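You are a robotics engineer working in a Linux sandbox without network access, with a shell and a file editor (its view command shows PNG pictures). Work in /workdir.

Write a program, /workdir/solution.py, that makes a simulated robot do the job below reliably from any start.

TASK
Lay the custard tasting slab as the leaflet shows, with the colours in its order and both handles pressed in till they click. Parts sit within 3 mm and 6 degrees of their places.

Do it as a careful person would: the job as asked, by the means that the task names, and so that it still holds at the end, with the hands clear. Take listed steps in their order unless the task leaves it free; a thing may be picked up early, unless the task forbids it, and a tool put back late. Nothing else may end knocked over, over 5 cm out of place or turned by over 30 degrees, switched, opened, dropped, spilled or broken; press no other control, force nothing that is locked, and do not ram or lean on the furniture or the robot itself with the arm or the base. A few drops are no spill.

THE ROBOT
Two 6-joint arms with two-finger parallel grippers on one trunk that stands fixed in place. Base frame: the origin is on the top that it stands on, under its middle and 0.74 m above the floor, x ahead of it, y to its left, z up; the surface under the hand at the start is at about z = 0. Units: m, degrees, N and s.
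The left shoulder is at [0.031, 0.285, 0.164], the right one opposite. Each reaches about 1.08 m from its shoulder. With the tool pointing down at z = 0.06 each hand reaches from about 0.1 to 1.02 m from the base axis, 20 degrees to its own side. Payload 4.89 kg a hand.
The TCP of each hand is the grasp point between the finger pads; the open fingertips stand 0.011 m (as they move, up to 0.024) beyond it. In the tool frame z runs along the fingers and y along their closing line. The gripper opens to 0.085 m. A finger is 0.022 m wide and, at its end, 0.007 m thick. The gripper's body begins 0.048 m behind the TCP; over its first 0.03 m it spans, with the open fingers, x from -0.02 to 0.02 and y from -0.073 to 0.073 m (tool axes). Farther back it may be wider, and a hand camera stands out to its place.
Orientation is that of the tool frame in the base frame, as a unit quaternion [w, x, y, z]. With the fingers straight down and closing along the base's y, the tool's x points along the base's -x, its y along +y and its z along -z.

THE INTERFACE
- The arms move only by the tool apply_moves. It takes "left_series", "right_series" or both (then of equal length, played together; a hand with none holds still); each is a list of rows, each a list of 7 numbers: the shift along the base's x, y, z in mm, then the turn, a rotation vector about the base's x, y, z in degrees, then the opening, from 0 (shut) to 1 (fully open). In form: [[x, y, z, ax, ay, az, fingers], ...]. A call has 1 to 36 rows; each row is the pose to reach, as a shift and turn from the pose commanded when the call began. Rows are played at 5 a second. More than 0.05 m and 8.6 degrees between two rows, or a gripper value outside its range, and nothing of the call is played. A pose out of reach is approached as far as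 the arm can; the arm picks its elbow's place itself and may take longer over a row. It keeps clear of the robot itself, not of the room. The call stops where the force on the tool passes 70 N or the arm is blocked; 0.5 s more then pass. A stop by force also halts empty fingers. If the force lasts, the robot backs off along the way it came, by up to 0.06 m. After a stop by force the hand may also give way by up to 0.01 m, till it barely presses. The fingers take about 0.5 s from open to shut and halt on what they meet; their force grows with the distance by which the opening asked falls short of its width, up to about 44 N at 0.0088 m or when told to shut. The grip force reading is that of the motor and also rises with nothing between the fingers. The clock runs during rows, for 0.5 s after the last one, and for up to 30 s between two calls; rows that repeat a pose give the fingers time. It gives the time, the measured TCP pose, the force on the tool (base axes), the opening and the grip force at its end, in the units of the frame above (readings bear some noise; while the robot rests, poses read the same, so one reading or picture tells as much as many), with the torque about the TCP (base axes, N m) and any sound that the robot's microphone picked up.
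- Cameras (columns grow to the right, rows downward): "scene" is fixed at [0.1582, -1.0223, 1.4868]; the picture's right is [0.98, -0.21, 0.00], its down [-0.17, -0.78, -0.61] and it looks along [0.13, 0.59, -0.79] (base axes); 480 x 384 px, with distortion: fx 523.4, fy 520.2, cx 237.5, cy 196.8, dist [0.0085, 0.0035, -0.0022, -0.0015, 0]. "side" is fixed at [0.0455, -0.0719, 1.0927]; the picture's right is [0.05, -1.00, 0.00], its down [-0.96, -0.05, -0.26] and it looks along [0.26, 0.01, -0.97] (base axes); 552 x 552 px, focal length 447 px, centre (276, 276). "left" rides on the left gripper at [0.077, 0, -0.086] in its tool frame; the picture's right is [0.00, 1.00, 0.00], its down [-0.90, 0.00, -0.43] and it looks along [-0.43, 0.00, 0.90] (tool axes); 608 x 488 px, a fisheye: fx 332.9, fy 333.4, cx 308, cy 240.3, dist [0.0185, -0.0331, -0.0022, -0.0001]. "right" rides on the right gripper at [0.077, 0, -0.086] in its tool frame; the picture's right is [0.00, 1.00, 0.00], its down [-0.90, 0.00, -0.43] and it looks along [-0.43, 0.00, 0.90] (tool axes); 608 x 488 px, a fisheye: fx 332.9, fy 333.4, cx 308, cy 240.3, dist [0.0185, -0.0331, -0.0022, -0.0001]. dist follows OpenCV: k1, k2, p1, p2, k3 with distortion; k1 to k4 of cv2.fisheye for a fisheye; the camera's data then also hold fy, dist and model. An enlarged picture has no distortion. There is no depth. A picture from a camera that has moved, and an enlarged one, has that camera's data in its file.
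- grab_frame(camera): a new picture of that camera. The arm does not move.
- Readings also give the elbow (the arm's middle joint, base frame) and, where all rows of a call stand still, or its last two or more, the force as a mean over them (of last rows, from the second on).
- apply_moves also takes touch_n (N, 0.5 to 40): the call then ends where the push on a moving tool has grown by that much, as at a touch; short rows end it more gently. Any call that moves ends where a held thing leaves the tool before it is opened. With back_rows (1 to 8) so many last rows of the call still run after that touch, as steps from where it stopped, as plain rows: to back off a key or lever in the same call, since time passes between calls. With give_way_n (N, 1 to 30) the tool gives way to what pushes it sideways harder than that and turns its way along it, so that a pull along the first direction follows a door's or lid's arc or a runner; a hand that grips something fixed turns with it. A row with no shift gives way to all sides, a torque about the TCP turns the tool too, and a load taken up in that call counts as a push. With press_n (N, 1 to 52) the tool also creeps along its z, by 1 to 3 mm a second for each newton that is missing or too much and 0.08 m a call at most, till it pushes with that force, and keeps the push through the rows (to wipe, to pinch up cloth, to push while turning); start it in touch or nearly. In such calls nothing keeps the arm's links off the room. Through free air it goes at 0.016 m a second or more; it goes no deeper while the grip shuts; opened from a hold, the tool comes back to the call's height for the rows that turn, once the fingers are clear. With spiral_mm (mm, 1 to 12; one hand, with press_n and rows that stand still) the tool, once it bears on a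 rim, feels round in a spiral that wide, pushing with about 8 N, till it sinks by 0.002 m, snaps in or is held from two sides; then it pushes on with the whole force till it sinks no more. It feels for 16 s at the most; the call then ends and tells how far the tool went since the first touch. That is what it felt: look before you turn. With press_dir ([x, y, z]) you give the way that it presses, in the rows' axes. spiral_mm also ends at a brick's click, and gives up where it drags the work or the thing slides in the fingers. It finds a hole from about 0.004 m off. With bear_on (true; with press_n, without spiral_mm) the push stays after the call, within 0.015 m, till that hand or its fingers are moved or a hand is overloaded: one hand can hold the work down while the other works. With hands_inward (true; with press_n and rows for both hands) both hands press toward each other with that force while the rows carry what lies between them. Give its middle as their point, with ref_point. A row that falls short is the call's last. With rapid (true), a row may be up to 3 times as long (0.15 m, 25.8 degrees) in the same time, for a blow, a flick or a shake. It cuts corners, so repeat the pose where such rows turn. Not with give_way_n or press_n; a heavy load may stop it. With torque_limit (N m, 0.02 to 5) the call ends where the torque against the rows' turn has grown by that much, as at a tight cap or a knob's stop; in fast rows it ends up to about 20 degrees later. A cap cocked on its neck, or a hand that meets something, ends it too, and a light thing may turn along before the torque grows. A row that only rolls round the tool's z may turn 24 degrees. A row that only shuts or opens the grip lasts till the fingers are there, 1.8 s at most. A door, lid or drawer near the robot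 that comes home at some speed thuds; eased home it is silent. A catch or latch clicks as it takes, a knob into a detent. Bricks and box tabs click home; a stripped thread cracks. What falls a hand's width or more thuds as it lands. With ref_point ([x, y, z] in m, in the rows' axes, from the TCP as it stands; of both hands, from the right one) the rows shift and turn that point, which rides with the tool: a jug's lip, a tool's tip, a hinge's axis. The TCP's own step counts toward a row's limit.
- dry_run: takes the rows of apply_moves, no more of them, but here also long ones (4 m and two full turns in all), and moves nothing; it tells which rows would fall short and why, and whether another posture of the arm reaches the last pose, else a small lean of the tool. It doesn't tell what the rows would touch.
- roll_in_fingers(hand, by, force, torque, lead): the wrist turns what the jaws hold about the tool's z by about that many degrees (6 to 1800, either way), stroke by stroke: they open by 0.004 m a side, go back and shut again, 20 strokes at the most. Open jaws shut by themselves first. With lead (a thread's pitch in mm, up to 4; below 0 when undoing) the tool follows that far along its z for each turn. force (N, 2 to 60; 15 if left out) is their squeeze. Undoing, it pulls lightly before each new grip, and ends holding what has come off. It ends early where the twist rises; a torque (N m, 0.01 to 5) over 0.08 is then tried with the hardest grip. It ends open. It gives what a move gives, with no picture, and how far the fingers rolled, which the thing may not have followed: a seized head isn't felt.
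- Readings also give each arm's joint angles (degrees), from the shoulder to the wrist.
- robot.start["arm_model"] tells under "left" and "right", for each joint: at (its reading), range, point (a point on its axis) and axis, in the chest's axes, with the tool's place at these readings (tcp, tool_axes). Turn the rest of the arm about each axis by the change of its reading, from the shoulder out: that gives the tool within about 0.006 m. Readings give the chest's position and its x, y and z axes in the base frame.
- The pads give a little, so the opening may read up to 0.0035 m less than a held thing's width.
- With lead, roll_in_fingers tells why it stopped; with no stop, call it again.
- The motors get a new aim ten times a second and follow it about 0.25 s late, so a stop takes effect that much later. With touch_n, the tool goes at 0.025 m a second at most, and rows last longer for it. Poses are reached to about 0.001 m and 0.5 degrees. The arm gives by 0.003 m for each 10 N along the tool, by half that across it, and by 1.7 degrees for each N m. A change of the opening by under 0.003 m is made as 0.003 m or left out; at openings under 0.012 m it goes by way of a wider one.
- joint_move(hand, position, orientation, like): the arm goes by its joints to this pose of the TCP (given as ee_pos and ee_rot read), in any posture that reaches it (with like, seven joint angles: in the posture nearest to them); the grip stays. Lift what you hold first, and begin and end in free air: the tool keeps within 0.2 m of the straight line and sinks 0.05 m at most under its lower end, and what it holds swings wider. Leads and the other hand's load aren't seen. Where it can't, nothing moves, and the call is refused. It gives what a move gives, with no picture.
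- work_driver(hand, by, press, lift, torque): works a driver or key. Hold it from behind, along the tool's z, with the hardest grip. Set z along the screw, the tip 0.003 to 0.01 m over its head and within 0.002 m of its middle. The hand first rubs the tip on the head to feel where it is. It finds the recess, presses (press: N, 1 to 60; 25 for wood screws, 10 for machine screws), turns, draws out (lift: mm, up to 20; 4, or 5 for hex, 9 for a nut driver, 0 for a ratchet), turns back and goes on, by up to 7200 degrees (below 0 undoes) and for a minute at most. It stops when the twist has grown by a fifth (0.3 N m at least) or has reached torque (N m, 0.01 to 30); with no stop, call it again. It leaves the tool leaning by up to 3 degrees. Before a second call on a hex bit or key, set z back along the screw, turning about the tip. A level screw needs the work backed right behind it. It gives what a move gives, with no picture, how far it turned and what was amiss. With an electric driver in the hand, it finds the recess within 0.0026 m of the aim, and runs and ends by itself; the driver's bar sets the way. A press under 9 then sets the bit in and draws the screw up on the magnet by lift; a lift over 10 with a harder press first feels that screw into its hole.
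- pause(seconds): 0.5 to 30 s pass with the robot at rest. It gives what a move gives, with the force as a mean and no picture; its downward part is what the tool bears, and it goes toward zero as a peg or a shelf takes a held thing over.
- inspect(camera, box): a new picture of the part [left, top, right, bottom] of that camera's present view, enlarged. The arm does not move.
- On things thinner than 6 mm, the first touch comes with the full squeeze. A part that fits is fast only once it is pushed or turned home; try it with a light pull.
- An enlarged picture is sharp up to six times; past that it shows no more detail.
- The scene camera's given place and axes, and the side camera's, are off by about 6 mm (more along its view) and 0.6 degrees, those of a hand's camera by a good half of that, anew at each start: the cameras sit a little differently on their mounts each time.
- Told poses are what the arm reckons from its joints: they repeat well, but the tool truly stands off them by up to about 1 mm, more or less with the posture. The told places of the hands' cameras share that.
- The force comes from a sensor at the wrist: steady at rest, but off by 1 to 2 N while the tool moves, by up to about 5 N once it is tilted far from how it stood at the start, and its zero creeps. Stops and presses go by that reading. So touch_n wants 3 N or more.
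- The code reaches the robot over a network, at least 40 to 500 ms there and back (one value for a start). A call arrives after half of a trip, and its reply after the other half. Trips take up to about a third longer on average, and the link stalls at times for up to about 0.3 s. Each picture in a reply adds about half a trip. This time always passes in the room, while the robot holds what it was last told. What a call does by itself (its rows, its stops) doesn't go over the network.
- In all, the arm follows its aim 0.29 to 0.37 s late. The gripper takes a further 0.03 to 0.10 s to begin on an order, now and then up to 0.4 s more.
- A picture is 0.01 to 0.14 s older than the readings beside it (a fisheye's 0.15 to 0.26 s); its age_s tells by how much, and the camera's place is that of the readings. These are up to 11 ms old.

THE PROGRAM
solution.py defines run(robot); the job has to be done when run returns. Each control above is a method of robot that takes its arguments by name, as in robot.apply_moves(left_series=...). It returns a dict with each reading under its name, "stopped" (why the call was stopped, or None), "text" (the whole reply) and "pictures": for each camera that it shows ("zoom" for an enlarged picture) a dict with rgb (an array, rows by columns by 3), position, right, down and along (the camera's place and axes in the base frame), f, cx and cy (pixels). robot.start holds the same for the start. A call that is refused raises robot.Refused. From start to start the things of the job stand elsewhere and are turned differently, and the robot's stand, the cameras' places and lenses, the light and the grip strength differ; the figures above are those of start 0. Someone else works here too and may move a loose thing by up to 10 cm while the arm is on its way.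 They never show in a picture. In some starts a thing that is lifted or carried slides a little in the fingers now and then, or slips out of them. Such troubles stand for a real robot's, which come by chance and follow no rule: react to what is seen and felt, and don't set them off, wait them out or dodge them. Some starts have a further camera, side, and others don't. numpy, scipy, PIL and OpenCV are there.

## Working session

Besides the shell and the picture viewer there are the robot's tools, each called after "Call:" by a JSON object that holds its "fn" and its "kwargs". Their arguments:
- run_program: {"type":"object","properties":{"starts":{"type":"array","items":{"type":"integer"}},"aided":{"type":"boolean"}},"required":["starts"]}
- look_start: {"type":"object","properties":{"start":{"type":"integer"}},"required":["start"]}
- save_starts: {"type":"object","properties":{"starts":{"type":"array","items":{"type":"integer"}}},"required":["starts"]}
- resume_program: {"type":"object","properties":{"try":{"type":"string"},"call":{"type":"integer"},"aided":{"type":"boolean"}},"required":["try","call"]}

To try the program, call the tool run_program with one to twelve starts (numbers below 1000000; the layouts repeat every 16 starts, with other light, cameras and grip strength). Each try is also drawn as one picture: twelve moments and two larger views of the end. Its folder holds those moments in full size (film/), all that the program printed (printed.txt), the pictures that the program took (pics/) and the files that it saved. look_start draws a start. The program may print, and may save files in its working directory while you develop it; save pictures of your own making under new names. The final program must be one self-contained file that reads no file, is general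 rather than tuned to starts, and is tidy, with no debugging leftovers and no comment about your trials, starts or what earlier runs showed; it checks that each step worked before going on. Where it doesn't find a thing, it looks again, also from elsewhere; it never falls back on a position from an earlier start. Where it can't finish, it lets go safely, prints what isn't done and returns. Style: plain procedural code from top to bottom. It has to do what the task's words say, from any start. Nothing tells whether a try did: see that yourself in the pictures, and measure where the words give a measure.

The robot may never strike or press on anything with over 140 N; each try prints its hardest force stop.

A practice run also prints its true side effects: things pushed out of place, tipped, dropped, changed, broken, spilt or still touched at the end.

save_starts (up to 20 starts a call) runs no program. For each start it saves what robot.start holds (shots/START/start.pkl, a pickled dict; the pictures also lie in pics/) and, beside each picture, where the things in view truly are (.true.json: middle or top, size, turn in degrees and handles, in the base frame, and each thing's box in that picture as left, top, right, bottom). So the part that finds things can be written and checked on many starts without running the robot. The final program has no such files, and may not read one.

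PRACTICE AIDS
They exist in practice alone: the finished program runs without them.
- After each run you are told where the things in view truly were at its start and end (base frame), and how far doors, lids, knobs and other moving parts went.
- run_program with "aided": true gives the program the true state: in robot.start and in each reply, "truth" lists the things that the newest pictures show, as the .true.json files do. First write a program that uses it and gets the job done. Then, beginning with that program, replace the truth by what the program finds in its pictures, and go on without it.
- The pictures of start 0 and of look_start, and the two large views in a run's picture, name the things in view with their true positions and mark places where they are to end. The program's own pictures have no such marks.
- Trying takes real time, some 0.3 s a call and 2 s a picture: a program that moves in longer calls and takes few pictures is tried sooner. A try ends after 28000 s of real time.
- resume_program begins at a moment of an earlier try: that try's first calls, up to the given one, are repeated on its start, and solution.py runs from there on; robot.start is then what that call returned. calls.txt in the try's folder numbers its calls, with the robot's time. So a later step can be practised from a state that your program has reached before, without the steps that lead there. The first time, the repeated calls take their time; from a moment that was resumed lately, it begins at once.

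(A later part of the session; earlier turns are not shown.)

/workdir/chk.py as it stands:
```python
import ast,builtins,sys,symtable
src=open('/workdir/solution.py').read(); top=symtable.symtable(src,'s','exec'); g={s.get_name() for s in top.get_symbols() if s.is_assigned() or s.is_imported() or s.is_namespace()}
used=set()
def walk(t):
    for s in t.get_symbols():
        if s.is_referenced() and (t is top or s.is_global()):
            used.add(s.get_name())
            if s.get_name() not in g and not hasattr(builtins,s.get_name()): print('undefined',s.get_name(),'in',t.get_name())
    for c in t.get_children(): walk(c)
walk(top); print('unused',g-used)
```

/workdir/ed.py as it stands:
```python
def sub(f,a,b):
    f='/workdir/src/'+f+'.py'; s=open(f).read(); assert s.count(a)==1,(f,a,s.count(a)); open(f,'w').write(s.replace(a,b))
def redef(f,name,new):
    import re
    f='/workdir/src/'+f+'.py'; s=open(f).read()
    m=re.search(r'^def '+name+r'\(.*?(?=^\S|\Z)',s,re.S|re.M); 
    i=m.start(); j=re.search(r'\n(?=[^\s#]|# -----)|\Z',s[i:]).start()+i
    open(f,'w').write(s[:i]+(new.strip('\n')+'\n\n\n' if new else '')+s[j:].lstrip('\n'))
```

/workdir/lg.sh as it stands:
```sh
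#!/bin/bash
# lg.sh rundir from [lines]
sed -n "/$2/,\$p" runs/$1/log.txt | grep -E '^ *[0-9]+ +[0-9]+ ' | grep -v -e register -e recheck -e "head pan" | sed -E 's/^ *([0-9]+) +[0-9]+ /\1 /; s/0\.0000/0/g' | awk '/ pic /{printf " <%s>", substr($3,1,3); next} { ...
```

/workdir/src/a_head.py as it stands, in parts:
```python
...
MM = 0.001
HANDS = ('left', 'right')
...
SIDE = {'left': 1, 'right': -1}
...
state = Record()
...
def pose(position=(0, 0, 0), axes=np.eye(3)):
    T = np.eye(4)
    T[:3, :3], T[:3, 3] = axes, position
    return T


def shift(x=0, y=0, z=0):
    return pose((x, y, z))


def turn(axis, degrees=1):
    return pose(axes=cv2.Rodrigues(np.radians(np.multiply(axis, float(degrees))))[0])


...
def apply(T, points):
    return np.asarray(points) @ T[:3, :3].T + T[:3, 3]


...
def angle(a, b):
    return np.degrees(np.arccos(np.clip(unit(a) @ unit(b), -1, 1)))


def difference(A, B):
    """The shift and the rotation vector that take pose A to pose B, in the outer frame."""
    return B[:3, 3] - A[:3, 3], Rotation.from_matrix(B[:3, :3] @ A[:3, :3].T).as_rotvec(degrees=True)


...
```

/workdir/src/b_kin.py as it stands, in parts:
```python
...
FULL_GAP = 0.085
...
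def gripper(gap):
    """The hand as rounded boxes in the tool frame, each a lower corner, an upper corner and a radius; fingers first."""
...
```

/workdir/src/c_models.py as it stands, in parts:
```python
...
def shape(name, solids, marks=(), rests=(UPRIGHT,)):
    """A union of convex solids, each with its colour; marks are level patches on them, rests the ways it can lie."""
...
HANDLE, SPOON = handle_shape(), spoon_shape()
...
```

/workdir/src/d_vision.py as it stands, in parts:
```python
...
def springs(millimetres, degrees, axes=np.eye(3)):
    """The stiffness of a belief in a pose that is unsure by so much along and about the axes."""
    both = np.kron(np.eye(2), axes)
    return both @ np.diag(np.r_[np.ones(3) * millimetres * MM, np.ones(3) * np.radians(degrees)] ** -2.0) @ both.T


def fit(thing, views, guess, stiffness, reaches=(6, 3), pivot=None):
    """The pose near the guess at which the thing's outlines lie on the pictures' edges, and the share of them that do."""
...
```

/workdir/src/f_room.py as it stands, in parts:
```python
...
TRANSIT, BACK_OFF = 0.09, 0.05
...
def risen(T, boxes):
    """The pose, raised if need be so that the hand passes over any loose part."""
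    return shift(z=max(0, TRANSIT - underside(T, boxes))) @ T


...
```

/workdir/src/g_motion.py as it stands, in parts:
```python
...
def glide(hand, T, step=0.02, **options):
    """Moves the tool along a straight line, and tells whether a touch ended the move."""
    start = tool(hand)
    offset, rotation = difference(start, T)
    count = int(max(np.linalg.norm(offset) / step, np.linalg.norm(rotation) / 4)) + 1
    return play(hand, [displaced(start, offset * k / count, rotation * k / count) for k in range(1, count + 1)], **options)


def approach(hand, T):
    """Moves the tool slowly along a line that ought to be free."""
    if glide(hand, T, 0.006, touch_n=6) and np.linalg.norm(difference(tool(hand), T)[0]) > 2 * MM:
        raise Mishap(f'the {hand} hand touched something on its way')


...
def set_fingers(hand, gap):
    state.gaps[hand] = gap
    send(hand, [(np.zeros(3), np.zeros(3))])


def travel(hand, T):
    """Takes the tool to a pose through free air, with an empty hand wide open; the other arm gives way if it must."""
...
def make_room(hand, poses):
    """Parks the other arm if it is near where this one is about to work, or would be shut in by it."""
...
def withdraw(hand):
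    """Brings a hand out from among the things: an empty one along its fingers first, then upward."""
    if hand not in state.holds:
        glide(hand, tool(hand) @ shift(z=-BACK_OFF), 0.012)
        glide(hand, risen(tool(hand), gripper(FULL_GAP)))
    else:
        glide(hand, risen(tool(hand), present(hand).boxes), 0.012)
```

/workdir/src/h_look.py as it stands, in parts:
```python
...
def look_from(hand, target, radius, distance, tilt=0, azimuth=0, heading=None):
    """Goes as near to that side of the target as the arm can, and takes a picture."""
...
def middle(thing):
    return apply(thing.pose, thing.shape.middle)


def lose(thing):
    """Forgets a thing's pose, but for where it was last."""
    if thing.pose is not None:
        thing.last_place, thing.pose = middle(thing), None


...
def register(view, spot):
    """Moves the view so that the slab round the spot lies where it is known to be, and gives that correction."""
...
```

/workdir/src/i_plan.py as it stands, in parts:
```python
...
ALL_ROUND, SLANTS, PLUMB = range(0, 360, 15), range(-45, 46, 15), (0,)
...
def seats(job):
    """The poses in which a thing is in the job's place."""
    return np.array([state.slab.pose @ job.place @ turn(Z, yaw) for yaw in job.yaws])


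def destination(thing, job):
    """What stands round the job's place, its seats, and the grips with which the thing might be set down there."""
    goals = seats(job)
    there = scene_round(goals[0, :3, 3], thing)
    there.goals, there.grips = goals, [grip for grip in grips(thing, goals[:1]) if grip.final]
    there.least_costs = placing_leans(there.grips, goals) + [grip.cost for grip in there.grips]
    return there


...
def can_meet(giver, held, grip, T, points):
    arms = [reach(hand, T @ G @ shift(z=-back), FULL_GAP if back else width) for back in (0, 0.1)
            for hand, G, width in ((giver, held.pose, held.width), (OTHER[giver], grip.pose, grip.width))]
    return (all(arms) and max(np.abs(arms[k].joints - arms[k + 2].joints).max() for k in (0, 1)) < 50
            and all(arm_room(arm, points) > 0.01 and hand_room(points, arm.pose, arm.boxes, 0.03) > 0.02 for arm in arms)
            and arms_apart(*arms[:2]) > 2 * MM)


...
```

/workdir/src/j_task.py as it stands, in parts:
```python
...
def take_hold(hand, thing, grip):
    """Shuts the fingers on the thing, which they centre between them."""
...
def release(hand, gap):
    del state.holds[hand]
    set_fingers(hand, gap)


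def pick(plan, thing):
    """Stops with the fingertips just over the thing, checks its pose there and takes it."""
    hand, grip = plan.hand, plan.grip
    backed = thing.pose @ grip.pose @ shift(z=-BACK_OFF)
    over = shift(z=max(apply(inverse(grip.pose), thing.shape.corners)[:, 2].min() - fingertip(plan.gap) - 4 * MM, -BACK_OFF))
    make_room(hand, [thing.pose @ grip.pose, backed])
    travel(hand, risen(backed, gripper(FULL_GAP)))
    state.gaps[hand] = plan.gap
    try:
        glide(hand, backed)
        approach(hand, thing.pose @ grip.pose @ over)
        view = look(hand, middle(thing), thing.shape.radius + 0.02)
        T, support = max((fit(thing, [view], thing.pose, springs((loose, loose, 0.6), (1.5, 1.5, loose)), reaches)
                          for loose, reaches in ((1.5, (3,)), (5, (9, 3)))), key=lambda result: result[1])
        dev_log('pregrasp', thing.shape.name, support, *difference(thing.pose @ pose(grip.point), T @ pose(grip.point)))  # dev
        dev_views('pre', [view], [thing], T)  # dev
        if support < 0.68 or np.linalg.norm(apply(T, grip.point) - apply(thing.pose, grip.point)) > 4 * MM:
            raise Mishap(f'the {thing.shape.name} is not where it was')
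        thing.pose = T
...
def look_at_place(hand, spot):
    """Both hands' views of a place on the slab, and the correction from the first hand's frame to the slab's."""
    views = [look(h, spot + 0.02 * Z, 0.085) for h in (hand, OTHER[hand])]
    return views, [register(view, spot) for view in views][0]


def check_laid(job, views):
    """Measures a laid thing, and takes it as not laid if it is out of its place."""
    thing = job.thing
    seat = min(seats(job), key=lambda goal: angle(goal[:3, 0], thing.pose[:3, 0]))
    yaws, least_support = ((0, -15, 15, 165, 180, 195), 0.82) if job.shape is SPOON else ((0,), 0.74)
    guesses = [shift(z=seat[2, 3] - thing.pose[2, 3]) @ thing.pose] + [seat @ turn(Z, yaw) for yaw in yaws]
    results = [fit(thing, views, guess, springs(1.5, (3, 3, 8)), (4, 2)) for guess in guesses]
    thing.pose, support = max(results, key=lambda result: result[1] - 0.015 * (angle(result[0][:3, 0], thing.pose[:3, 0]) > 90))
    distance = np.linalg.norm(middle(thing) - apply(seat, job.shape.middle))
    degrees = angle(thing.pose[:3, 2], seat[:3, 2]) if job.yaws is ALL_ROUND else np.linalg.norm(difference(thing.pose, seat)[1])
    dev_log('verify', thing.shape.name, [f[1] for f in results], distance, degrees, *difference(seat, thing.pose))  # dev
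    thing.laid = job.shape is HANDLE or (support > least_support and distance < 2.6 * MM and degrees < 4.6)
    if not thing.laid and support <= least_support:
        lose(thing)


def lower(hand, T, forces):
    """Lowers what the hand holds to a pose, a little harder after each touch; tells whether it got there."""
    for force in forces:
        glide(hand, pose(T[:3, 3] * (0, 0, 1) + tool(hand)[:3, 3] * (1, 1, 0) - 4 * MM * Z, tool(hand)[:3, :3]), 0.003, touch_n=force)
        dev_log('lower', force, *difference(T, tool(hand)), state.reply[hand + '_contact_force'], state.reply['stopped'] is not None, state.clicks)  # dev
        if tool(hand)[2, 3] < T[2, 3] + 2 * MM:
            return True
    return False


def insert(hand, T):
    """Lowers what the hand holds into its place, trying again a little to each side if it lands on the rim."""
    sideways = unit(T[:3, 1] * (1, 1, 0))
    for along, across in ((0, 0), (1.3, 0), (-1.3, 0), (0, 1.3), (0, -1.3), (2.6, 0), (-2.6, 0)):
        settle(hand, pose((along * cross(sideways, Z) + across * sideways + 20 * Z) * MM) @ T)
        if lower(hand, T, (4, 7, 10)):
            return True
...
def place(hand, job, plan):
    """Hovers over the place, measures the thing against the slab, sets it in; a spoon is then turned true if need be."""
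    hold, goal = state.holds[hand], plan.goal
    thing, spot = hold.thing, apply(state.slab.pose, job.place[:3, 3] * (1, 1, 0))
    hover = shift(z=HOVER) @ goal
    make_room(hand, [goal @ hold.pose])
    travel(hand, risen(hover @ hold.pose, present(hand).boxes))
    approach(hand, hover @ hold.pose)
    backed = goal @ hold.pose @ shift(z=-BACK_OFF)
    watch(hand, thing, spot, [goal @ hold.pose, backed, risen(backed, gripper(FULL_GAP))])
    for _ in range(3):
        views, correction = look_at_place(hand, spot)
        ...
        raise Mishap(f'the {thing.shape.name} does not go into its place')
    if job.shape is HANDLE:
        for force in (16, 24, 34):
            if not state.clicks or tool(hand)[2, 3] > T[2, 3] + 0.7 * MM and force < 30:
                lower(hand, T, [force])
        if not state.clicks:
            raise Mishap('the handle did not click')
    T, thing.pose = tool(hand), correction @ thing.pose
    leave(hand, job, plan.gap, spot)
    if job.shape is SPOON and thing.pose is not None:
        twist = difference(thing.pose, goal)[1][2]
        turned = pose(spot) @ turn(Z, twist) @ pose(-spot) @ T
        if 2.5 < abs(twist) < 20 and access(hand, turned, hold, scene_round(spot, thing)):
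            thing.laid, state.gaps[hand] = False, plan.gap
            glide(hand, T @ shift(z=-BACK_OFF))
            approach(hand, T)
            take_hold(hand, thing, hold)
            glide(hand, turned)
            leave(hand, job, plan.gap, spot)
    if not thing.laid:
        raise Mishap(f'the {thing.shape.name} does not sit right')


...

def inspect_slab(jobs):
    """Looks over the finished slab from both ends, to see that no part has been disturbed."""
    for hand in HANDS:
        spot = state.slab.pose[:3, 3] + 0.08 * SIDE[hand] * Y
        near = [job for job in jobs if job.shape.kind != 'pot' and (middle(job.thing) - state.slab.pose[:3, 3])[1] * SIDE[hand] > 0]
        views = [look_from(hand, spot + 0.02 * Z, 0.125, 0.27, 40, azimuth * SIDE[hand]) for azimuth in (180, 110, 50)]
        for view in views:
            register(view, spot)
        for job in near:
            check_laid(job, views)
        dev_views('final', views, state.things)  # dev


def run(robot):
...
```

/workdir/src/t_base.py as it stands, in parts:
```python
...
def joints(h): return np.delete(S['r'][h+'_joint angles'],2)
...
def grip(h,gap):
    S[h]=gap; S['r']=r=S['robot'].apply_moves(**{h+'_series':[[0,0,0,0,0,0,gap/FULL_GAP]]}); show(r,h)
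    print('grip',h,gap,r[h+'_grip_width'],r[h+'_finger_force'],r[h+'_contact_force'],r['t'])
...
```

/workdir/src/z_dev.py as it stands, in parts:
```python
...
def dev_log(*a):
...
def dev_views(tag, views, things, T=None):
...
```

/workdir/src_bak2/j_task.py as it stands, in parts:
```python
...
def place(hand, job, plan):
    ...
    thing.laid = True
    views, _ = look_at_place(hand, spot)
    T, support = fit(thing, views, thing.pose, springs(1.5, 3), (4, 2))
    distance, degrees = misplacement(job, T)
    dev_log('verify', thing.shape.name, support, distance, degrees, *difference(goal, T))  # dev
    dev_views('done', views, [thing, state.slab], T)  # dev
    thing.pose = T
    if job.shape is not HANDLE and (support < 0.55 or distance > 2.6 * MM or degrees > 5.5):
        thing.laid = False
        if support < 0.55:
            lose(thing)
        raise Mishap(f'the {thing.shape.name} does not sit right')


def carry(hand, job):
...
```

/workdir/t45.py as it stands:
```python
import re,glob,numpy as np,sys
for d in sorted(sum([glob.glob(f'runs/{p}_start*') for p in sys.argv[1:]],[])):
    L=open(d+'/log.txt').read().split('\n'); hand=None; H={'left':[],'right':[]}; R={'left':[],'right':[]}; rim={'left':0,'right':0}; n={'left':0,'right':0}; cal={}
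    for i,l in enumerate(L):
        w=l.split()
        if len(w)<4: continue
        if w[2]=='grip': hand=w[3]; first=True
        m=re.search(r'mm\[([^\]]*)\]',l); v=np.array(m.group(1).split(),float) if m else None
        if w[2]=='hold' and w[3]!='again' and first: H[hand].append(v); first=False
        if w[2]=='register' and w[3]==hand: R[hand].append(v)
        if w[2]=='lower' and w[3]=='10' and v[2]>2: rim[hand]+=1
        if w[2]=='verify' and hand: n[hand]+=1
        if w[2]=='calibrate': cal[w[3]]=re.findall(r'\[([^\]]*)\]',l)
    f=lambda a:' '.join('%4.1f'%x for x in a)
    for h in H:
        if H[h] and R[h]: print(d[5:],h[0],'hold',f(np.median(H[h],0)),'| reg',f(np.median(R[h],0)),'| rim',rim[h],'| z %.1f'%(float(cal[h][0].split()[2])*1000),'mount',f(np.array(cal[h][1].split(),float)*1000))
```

View /workdir/v/m.png

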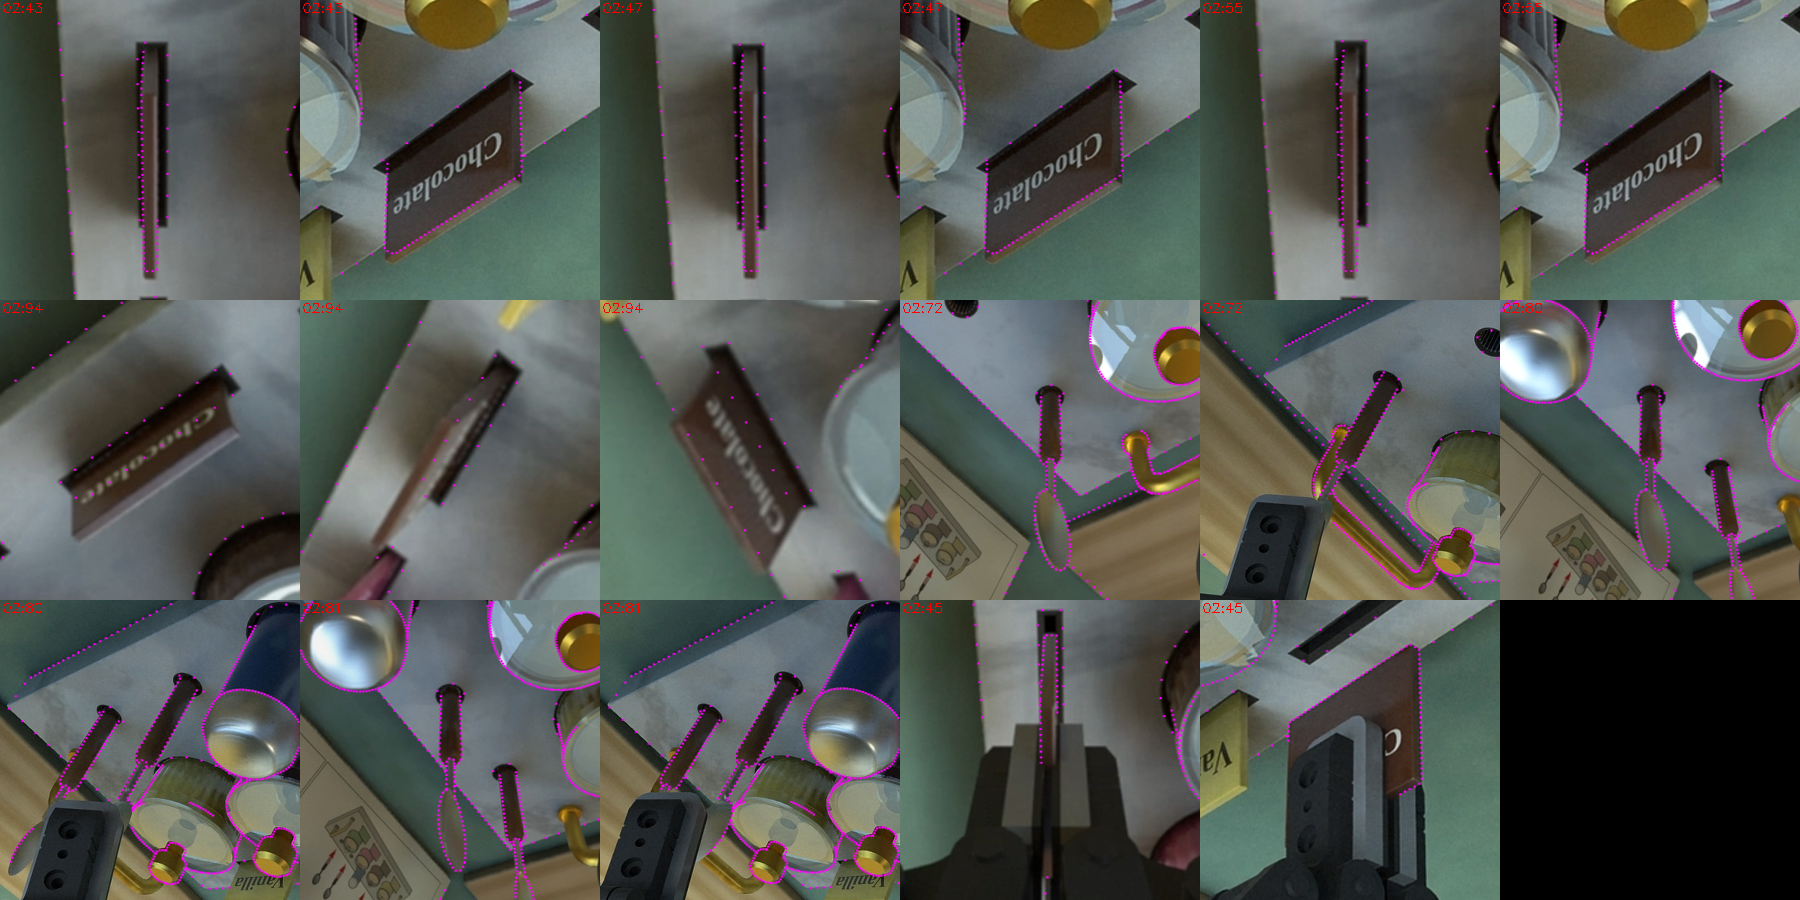

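```bash
cd /workdir && ./lg.sh 016_start107 'JOB green tag' 50 | grep -v -e ' at mm' -e carry; ./lg.sh 016_start99 'JOB spoon at -58' 28 | grep -v -e ' at mm' -e carry; for r in 100 106 107; do grep -v -e register -e recheck runs/016_start$r/log.txt | grep -B3 -A3 'MISHAP.*not where' | grep -E 'plan|pregrasp|MISHAP' | cut -c11-140; done
```

```text
919 JOB green tag at 105 mm
919 plan green tag [0.225 -0.296 0.0266] (right 1.2 [0 0 0.0280] 0.0190 15.5)
927 pregrasp green tag 0.974 mm[0.6 0.2 0.0] deg[-0.2 -0.7 0.3] <051>
935 grip right green tag 0.0029 0.0030 (-0.300 -0.700 0.200)
947 hold green tag 0.969 mm[0.4 -0.4 -0.2] deg[0.4 -0.8 -0.5] <052>
954 lower 4 mm[-0.4 0.3 10.8] deg[-0.0 -0.2 -0.1] (-0.300 -0.100 -0.600) True 0
956 lower 7 mm[0.2 0.1 5.4] deg[-0.0 0.0 0.0] (-0.500 -0.600 1.6) True 0
958 lower 10 mm[0.2 -0.1 5.3] deg[0.3 0.0 0.1] (-0.600 -0.800 0.900) True 0
963 lower 4 mm[-0.3 1.4 12.2] deg[-0.2 0.0 0.1] (-0.200 -1.2 -0.300) True 0
965 lower 7 mm[0.0 1.3 5.5] deg[-0.1 -0.0 0.1] (-0.300 -1.6 0.900) True 0
967 lower 10 mm[0.1 1.3 5.4] deg[-0.0 0.0 0.1] (-0.300 -1.9 1.4) True 0
972 lower 4 mm[0.0 -1.0 12.2] deg[0.3 -0.1 0.2] (-0.200 0.100 0.100) True 0
974 lower 7 mm[0.1 -0.5 5.3] deg[0.3 -0.1 0.2] (-0.500 -0.400 1.4) True 0
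976 lower 10 mm[0.1 -0.3 5.2] deg[-0.1 -0.0 0.1] (0.500 -0.400 1.3) True 0
981 lower 4 mm[-1.2 0.3 12.9] deg[0.3 0.2 -0.2] (0.300 -0.900 1.1) True 0
983 lower 7 mm[-1.1 0.5 12.8] deg[0.3 0.2 -0.2] (0.200 -0.400 1.4) True 0
984 lower 10 mm[-0.9 0.6 12.7] deg[0.3 0.2 -0.2] (0.100 -0.500 1.6) True 0
990 lower 4 mm[2.3 -0.5 14.0] deg[0.0 0.1 -0.1] (-0.100 -0.500 1.1) True 0
991 lower 7 mm[2.4 -0.4 14.0] deg[0.2 0.1 -0.1] (0.100 -0.200 1.2) True 0
993 lower 10 mm[2.5 -0.3 13.9] deg[0.0 0.1 -0.1] (0.200 -0.500 1.3) True 0
997 lower 4 mm[0.2 2.4 13.7] deg[0.0 0.1 -0.1] (0.200 -1.0 0.300) True 0
998 lower 7 mm[0.3 2.2 13.4] deg[-0.1 0.1 -0.1] (0.300 -1.5 0.800) True 0
1000 lower 10 mm[0.4 1.9 13.2] deg[-0.1 0.1 -0.1] (0.300 -1.6 0.900) True 0
1005 lower 4 mm[0.0 -2.4 13.3] deg[0.0 0.1 0.0] (-0.300 0.200 1.3) True 0
1007 lower 7 mm[0.0 -2.3 13.2] deg[0.0 0.1 0.0] (-0.200 -0.200 1.6) True 0
1008 lower 10 mm[0.1 -2.0 13.1] deg[0.0 0.1 0.0] (0 -0.300 1.3) True 0
1008 MISHAP green tag at 105 mm the green tag does not go into its place
1033 hold green tag 0.980 mm[-1.5 -0.0 4.4] deg[0.3 1.7 0.7] <053>
1036 hold green tag 0.975 mm[0.4 -0.0 -0.1] deg[0.0 0.1 0.1] <054>
1044 lower 4 mm[-0.2 -0.3 0.1] deg[-0.2 -0.2 -0.0] (0.300 -0.500 1.7) True 0
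1050 verify green tag (0.948 0.941) 0.0005 0.306 mm[-0.2 -0.3 0.4] deg[-0.3 -0.1 -0.0] <055>
1050 JOB shaker at 0 mm
1050 plan shaker [0.315 0.192 0.0172] (left 3.8 [0 0 0.0160] 0.0486 0.0001)
1060 pregrasp shaker 0.863 mm[0.1 0.2 0.4] deg[0.6 0.2 -0.9] <056>
1068 grip left shaker 0.0317 0.0326 (-1.6 -0.400 0.200)
1070    | left 8 stopped in row 8 (left hand): the held thing left the tool; the commanded pose is now the measured one
1070 MISHAP shaker at 0 mm the shaker slipped out <057>
1095 plan shaker [0.312 0.208 0.0336] (left 5.0 [0 0 0.0160] 0.0486 0.0001)
1109 pregrasp shaker 0.823 mm[0.2 -0.1 0.3] deg[-0.1 0.0 -0.1] <058>
1117 grip left shaker 0.0312 0.0326 (-0.900 -0.300 -0.200)
1131 hold shaker 0.850 mm[-0.5 0.4 1.0] deg[-0.5 -0.6 -0.1] <059>
1140 grip right shaker 0.0319 0.0326 (0.600 0.600 -2.6)


891 JOB spoon at -58 mm
891 plan spoon [0.453 -0.233 0.0237] (right 3.9 [0 0 -0.0220] 0.0248 0.0001)
901 pregrasp spoon 0.776 mm[-0.4 -1.6 -0.1] deg[0.2 0.2 0.7] <059>
906 grip right spoon 0.0084 0.0088 (-0.200 0.500 1.4)
918 hold spoon 0.863 mm[2.0 -0.6 -1.1] deg[-19.3 -0.3 0.0] <060>
925 grip left spoon 0.0088 0.0088 (-5.7 1.4 0.700)
940 hold spoon 0.858 mm[0.2 0.2 -3.6] deg[0.2 -1.8 0.0] <061>
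942 hold spoon 0.883 mm[0.4 0.2 -0.6] deg[0.5 -0.7 0.0] <062>
948 lower 4 mm[0.1 -0.9 2.0] deg[0.2 0.1 -0.1] (-0.400 -0.900 1.3) True 0
949 lower 7 mm[0.3 -0.9 1.9] deg[0.2 0.1 -0.1] (-0.100 -0.500 1.2) True 0
954 verify spoon (0.963 0.970 0.940 0.945 0.844 0.830 0.861) 0.0031 3.2 mm[1.4 -2.7 -0.5] deg[2.6 1.6 0.7] <063>
954 MISHAP spoon at -58 mm the spoon does not sit right
954 plan spoon [0.462 0.113 0.0610] (left 0.936 [0 0 -0.0060] 0.0248 0.789)
959 pregrasp spoon 0.984 mm[-0.4 -0.4 0.0] deg[0.2 -0.1 1.4] <064>
965 grip left spoon 0.0084 0.0088 (-0.900 -1.1 0.400)
974 hold spoon 0.900 mm[0.5 -0.2 -1.2] deg[0.0 -0.6 0.0] <065>
980 lower 4 mm[-0.2 0.2 0.6] deg[-0.0 0.1 -0.4] (-0.500 -1.0 1.2) True 0
985 verify spoon (0.922 0.934 0.944 0.922 0.810 0.832 0.853) 0.0008 5.5 mm[-0.3 0.6 -0.5] deg[-0.3 -0.2 -5.5] <066>
991 grip left spoon 0.0084 0.0088 (-0.300 -0.800 1.5)
997 verify spoon (0.907 0.926 0.960 0.908 0.808 0.836 0.839) 0.0009 1.5 mm[-0.6 0.4 -0.4] deg[-0.3 -0.3 -1.4] <067>
997 JOB spoon at 58 mm
997 plan spoon [0.453 -0.286 0.0237] (right 4.0 [0 0 -0.0220] 0.0248 0.0001)

plan green tag [0.181 -0.266 0.0269] (right 1.1 [0.0000 0.0000 0.0280] 0.0190 15.2)
pregrasp green tag 0.912 mm[-0.8 4.9 -0.0] deg[0.1 0.6 -0.4]
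MISHAP green tag at 105 mm the green tag is not where it was
plan green tag [0.180 -0.266 0.0273] (right 1.2 [0.0000 0.0000 0.0280] 0.0190 15.2)
plan shaker [0.324 0.209 0.0406] (left 0.836 [0.0000 0.0000 0.0440] 0.0486 0.207)
pregrasp shaker 0.186 mm[0.8 5.7 0.1] deg[-0.2 0.0 0.0]
MISHAP shaker at 0 mm the shaker is not where it was
plan shaker [0.423 0.208 0.0406] (left 0.876 [0.0000 0.0000 0.0440] 0.0486 0.0513)
pregrasp shaker 0.858 mm[-1.0 0.1 0.1] deg[0.4 -0.1 0.2]
plan lid [0.537 0.273 0.0229] (left 1.0 [0.0000 0.0000 0.0245] 0.0320 5.8)
pregrasp lid 0.413 mm[8.5 -4.1 0.0] deg[-0.2 0.2 0.9]
MISHAP lid at -35 mm the lid is not where it was
plan lid [0.582 0.294 0.0161] (left 0.919 [0.0000 0.0000 0.0245] 0.0320 0.753)
pregrasp lid 0.989 mm[-0.5 -0.1 -0.2] deg[0.1 0.2 0.2]
```

```bash
cd /workdir && for r in 100 101 107; do grep -v -e register -e recheck runs/016_start$r/log.txt | grep -B5 -A22 'MISHAP.*slipped' | grep -E 'plan|pregrasp|MISHAP|grip|verify|\||pic' | cut -c1-5,11-140 | head -14; echo; done; python t45.py 016 | awk '{print $1,$2,$(NF-7)}' | tr '\n' ';'
```

```text
 460 pregrasp lid 0.995 mm[0.4 -0.2 -0.4] deg[0.7 0.1 -0.1]
 460    pic 027_pre_lid
 466 grip left lid 0.0159 0.0160 (-0.200 -0.900 1.8)
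 468    | left 7 stopped in row 7 (left hand): the held thing left the tool; the commanded pose is now the measured one
 468 MISHAP lid at -105 mm the lid slipped out
 486    pic 028_survey_slab
 486 plan lid [0.366 0.384 0.0249] (left 0.636 [0.0000 0.0000 0.0245] 0.0320 1.4)
 507 pregrasp lid 0.990 mm[0.2 0.0 -0.3] deg[0.8 -1.1 -0.0]
 507    pic 029_pre_lid
 511 grip left lid 0.0159 0.0160 (-0.700 0.0000 1.7)
 523    pic 030_hold_lid
 535 verify lid (0.917 0.912) 0.0005 0.406 mm[-0.1 -0.5 0.2] deg[-0.0 0.4 -0.2]
 535    pic 031_done_lid
 535 plan lid [0.366 0.472 0.0248] (left 0.670 [0.0000 0.0000 0.0245] 0.0320 0.600)

 404 pregrasp green pot 0.948 mm[0.2 -0.3 0.2] deg[-0.2 -1.2 -0.3]
 404    pic 023_pre_green_pot
 411 grip left green pot 0.0552 0.0562 (0.900 0.200 -0.500)
 413    | left 7 stopped in row 7 (left hand): the held thing left the tool; the commanded pose is now the measured one
 413 MISHAP green pot at 105 mm the green pot slipped out
 433    pic 024_survey_slab
 433 plan green pot [0.340 0.464 0.0270] (left 0.889 [0.0000 0.0000 0.0300] 0.0722 0.678)
 445 pregrasp green pot 0.935 mm[-0.2 0.1 0.2] deg[-0.3 -0.5 0.1]
 445    pic 025_pre_green_pot
 451 grip left green pot 0.0540 0.0562 (-0.300 -0.200 3.4)
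 469    pic 026_hold_green_pot
 480 verify green pot (0.980 0.980) 0.0011 0.105 mm[-0.6 -0.3 -0.8] deg[-0.0 -0.1 -0.0]
 480    pic 027_done_green_pot
 480 plan lid [0.452 0.292 0.0265] (left 0.663 [0.0000 0.0000 0.0245] 0.0320 1.8)

1060 pregrasp shaker 0.863 mm[0.1 0.2 0.4] deg[0.6 0.2 -0.9]
1060    pic 056_pre_shaker
1068 grip left shaker 0.0317 0.0326 (-1.6 -0.400 0.200)
1070    | left 8 stopped in row 8 (left hand): the held thing left the tool; the commanded pose is now the measured one
1070 MISHAP shaker at 0 mm the shaker slipped out
1095    pic 057_survey_slab
1095 plan shaker [0.312 0.208 0.0336] (left 5.0 [0.0000 0.0000 0.0160] 0.0486 0.0001)
1109 pregrasp shaker 0.823 mm[0.2 -0.1 0.3] deg[-0.1 0.0 -0.1]
1109    pic 058_pre_shaker
1117 grip left shaker 0.0312 0.0326 (-0.900 -0.300 -0.200)
1131    pic 059_hold_shaker
1140 grip right shaker 0.0319 0.0326 (0.600 0.600 -2.6)
1166    pic 060_hold_shaker
1180 verify shaker (0.953 0.945) 0.0009 0.270 mm[-0.1 0.8 0.5] deg[0.1 -0.3 -0.1]

016_start100 l 0;016_start100 r 0;016_start101 l 0;016_start101 r 2;016_start102 l 0;016_start103 l 0;016_start103 r 0;016_start104 l 0;016_start104 r 0;016_start106 l 0;016_start106 r 0;016_start107 l 0;016_start107 r 7;016_start108 l 0;016_start108 r 0;016_start109 l 0;016_start109 r 0;016_start110 l 0;016_start110 r 0;016_start98 l 0;016_start98 r 0;016_start99 l 0;016_start99 r 0;
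```

```bash
cd /workdir && cat > p15.py <<'E'
from ed import *
redef('j_task','check_laid','''
def check_laid(job, views):
    """Measures a laid thing, takes it as not laid if it is out of its place, and tells whether it was made out."""
    thing = job.thing
    seat = min(seats(job), key=lambda goal: angle(goal[:3, 0], thing.pose[:3, 0]))
    yaws, least_support = ((0, -15, 15, 165, 180, 195), 0.82) if job.shape is SPOON else ((0,), 0.74)
    results = [fit(thing, views, guess, springs(1.5, (3, 3, 8)), (4, 2)) for guess in [thing.pose] + [seat @ turn(Z, yaw) for yaw in yaws]]
    T, support = max(results, key=lambda result: result[1] - 0.015 * (angle(result[0][:3, 0], thing.pose[:3, 0]) > 90))
    thing.pose = shift(z=max(0, seat[2, 3] - T[2, 3])) @ T
    distance = np.linalg.norm(middle(thing) - apply(seat, job.shape.middle))
    degrees = angle(T[:3, 2], seat[:3, 2]) if job.yaws is ALL_ROUND else np.linalg.norm(difference(T, seat)[1])
    dev_log('verify', thing.shape.name, [f[1] for f in results], distance, degrees, *difference(seat, T))  # dev
    thing.laid = job.shape is HANDLE or (support > least_support and distance < 2.6 * MM and degrees < 4.6)
    return support > least_support


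def slab_views(hand, spot, radius, azimuths):
    """Views of a part of the slab from several sides."""
    views = [look_from(hand, spot + 0.02 * Z, radius, 0.15 + radius, 40, azimuth * SIDE[hand]) for azimuth in azimuths]
    for view in views:
        register(view, spot)
    return views


def look_again(hand, job):
    """Takes a closer look at a thing that seems out of its place, before it is touched again."""
    if not job.thing.laid:
        views = slab_views(hand, slab_spot(job), 0.085, (160, 80, -110, 0))
        if not check_laid(job, views):
            lose(job.thing)
        dev_views('again', views, [job.thing, state.slab])  # dev
''')
sub('i_plan','''def destination(thing, job):''','''def slab_spot(job):
    return apply(state.slab.pose, job.place[:3, 3] * (1, 1, 0))


def destination(thing, job):''')
sub('j_task','thing, spot = hold.thing, apply(state.slab.pose, job.place[:3, 3] * (1, 1, 0))','thing, spot = hold.thing, slab_spot(job)')
redef('j_task','leave','''
def leave(hand, job, gap):
    """Lets go of a thing in its place and checks how it sits."""
    release(hand, gap)
    withdraw(hand)
    set_fingers(hand, FULL_GAP)
    views, _ = look_at_place(hand, slab_spot(job))
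    check_laid(job, views)
    dev_views('done', views, [job.thing, state.slab])  # dev
    look_again(hand, job)
''')
sub('j_task','''    leave(hand, job, plan.gap, spot)
    if job.shape is SPOON''','''    leave(hand, job, plan.gap)
    if job.shape is SPOON''')
sub('j_task','''            thing.laid, state.gaps[hand] = False, plan.gap
            glide(hand, T @ shift(z=-BACK_OFF))
            approach(hand, T)
            take_hold(hand, thing, hold)
            glide(hand, turned)
            leave(hand, job, plan.gap, spot)''','''            thing.laid = False
            come_near(hand, T, plan.gap)
            approach(hand, T)
            take_hold(hand, thing, hold)
            glide(hand, turned)
            leave(hand, job, plan.gap)''')
redef('j_task','inspect_slab','''
def inspect_slab(jobs):
    """Looks over the finished slab from both ends, to see that no part has been disturbed."""
    for hand in HANDS:
        centre = state.slab.pose[:3, 3]
        near = [job for job in jobs if job.shape.kind != 'pot' and (slab_spot(job) - centre)[1] * SIDE[hand] > 0]
        views = slab_views(hand, centre + 0.08 * SIDE[hand] * Y, 0.125, (180, 110, 50))
        for job in near:
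            check_laid(job, views)
        dev_views('final', views, state.things)  # dev
        for job in near:
            look_again(hand, job)
''')
sub('j_task','''def pick(plan, thing):''','''def come_near(hand, T, gap):
    """Takes an empty hand to just behind a pose among the things, and opens it so wide."""
    backed = T @ shift(z=-BACK_OFF)
    make_room(hand, [T, backed])
    travel(hand, risen(backed, gripper(FULL_GAP)))
    state.gaps[hand] = gap
    glide(hand, backed)


def pick(plan, thing):''')
sub('j_task','''    backed = thing.pose @ grip.pose @ shift(z=-BACK_OFF)
    over =''','''    over =''')
sub('j_task','''    make_room(hand, [thing.pose @ grip.pose, backed])
    travel(hand, risen(backed, gripper(FULL_GAP)))
    state.gaps[hand] = plan.gap
    try:
        glide(hand, backed)
''','''    try:
        come_near(hand, thing.pose @ grip.pose, plan.gap)
''')
sub('i_plan','''    return (all(arms) and max(np.abs(arms[k].joints - arms[k + 2].joints).max() for k in (0, 1)) < 50
''','''    return (all(arm and abs(arm.joints[5]) < 150 for arm in arms)
            and max(np.abs(arms[k].joints - arms[k + 2].joints).max() for k in (0, 1)) < 50
''')
E
python p15.py; python chk.py; sed -n '/^def place/,/^def carry/p' src/j_task.py
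```

```text
unused {'run'}
def place(hand, job, plan):
    """Hovers over the place, measures the thing against the slab, sets it in; a spoon is then turned true if need be."""
    hold, goal = state.holds[hand], plan.goal
    thing, spot = hold.thing, slab_spot(job)
    hover = shift(z=HOVER) @ goal
    make_room(hand, [goal @ hold.pose])
    travel(hand, risen(hover @ hold.pose, present(hand).boxes))
    approach(hand, hover @ hold.pose)
    backed = goal @ hold.pose @ shift(z=-BACK_OFF)
    watch(hand, thing, spot, [goal @ hold.pose, backed, risen(backed, gripper(FULL_GAP))])
    for _ in range(3):
        views, correction = look_at_place(hand, spot)
        before = hold.pose
        measure_hold(hand, views, correction @ tool(hand))
        offset, rotation = difference(goal @ before, goal @ hold.pose)
        if np.linalg.norm(offset) < 3 * MM and np.linalg.norm(rotation) < 3:
            break
        if access(hand, goal @ hold.pose, hold, scene_round(spot, thing)) is None:
            raise Mishap(f'the {thing.shape.name} has shifted in the hand')
        approach(hand, inverse(correction) @ hover @ hold.pose)
    T = inverse(correction) @ goal @ hold.pose
    state.clicks = 0
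    if not insert(hand, T):
        raise Mishap(f'the {thing.shape.name} does not go into its place')
    if job.shape is HANDLE:
        for force in (16, 24, 34):
            if not state.clicks or tool(hand)[2, 3] > T[2, 3] + 0.7 * MM and force < 30:
                lower(hand, T, [force])
        if not state.clicks:
            raise Mishap('the handle did not click')
    T, thing.pose = tool(hand), correction @ thing.pose
    leave(hand, job, plan.gap)
    if job.shape is SPOON and thing.pose is not None:
        twist = difference(thing.pose, goal)[1][2]
        turned = pose(spot) @ turn(Z, twist) @ pose(-spot) @ T
        if 2.5 < abs(twist) < 20 and access(hand, turned, hold, scene_round(spot, thing)):
            thing.laid = False
            come_near(hand, T, plan.gap)
            approach(hand, T)
            take_hold(hand, thing, hold)
            glide(hand, turned)
            leave(hand, job, plan.gap)
    if not thing.laid:
        raise Mishap(f'the {thing.shape.name} does not sit right')


def carry(hand, job):
```

```bash
cd /workdir && ls && wc -l src/*.py && cat build.py
```

```text
base.py
build.py
cache
cal.pkl
cal0.py
cal1.py
cal16.npy
cal16_0.0.npy
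cal16_0.5.npy
cal2.py
chk.py
col.pkl
col2.pkl
dev.py
e1.py
e2.py
ed.py
ex1.py
ex2.py
ex3.py
ex4.py
ex5.py
found.pkl
found_old.pkl
gt.pkl
lg.sh
meas.py
meas2.py
mont.py
o0.txt
o1.txt
p1.py
p10.py
p11.py
p12.py
p13.py
p14.py
p15.py
p2.py
p3.py
p4.py
p5.py
p6.py
p7.py
p8.py
p9.py
pics
runs
shots
solution.py
src
src_bak1
src_bak2
src_bak3
src_bak4
src_bak5
start0
t1.py
t10.py
t11.py
t12.py
t13.py
t14.py
t2.py
t20.py
t21.py
t22.py
t23.py
t24.py
t25.py
t26.py
t27.py
t28.py
t29.py
t3.py
t30.py
t31.py
t32.py
t33.py
t34.out
t34.py
t35.py
t36.py
t37.py
t4.py
t40.py
t41.py
t42.py
t43.py
t44.py
t45.py
t46.py
t47.py
t48.py
t49.py
t5.py
t6.py
t7.py
t8.out
t8.py
t9.py
v
vis0.py
    72 src/a_head.py
    99 src/b_kin.py
   102 src/c_models.py
   201 src/d_vision.py
   274 src/e_search.py
   108 src/f_room.py
   129 src/g_motion.py
   163 src/h_look.py
   265 src/i_plan.py
   419 src/j_task.py
    45 src/t_base.py
    46 src/t_data.py
    68 src/t_phys1.py
    43 src/t_phys2.py
    17 src/x_drag.py
    53 src/x_drop.py
    72 src/z_dev.py
  2176 total
import sys,re
mods=['a_head','b_kin','c_models','d_vision','e_search','f_room','g_motion','h_look','i_plan','j_task']
s=''.join(open(f'/workdir/src/{m}.py').read().rstrip('\n')+'\n' for m in mods)
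s=re.sub(r'\n+(# -{20})',r'\n\n\n\1',s)
if 'final' in sys.argv: s=''.join(l for l in s.splitlines(True) if not l.rstrip().endswith('# dev'))
else:
    s+=open('/workdir/src/z_dev.py').read()
    for f in sys.argv[1:]: s+=open(f).read()
open('/workdir/solution.py','w').write(s); compile(s,'solution.py','exec'); print(len(s.splitlines()),'lines')
```

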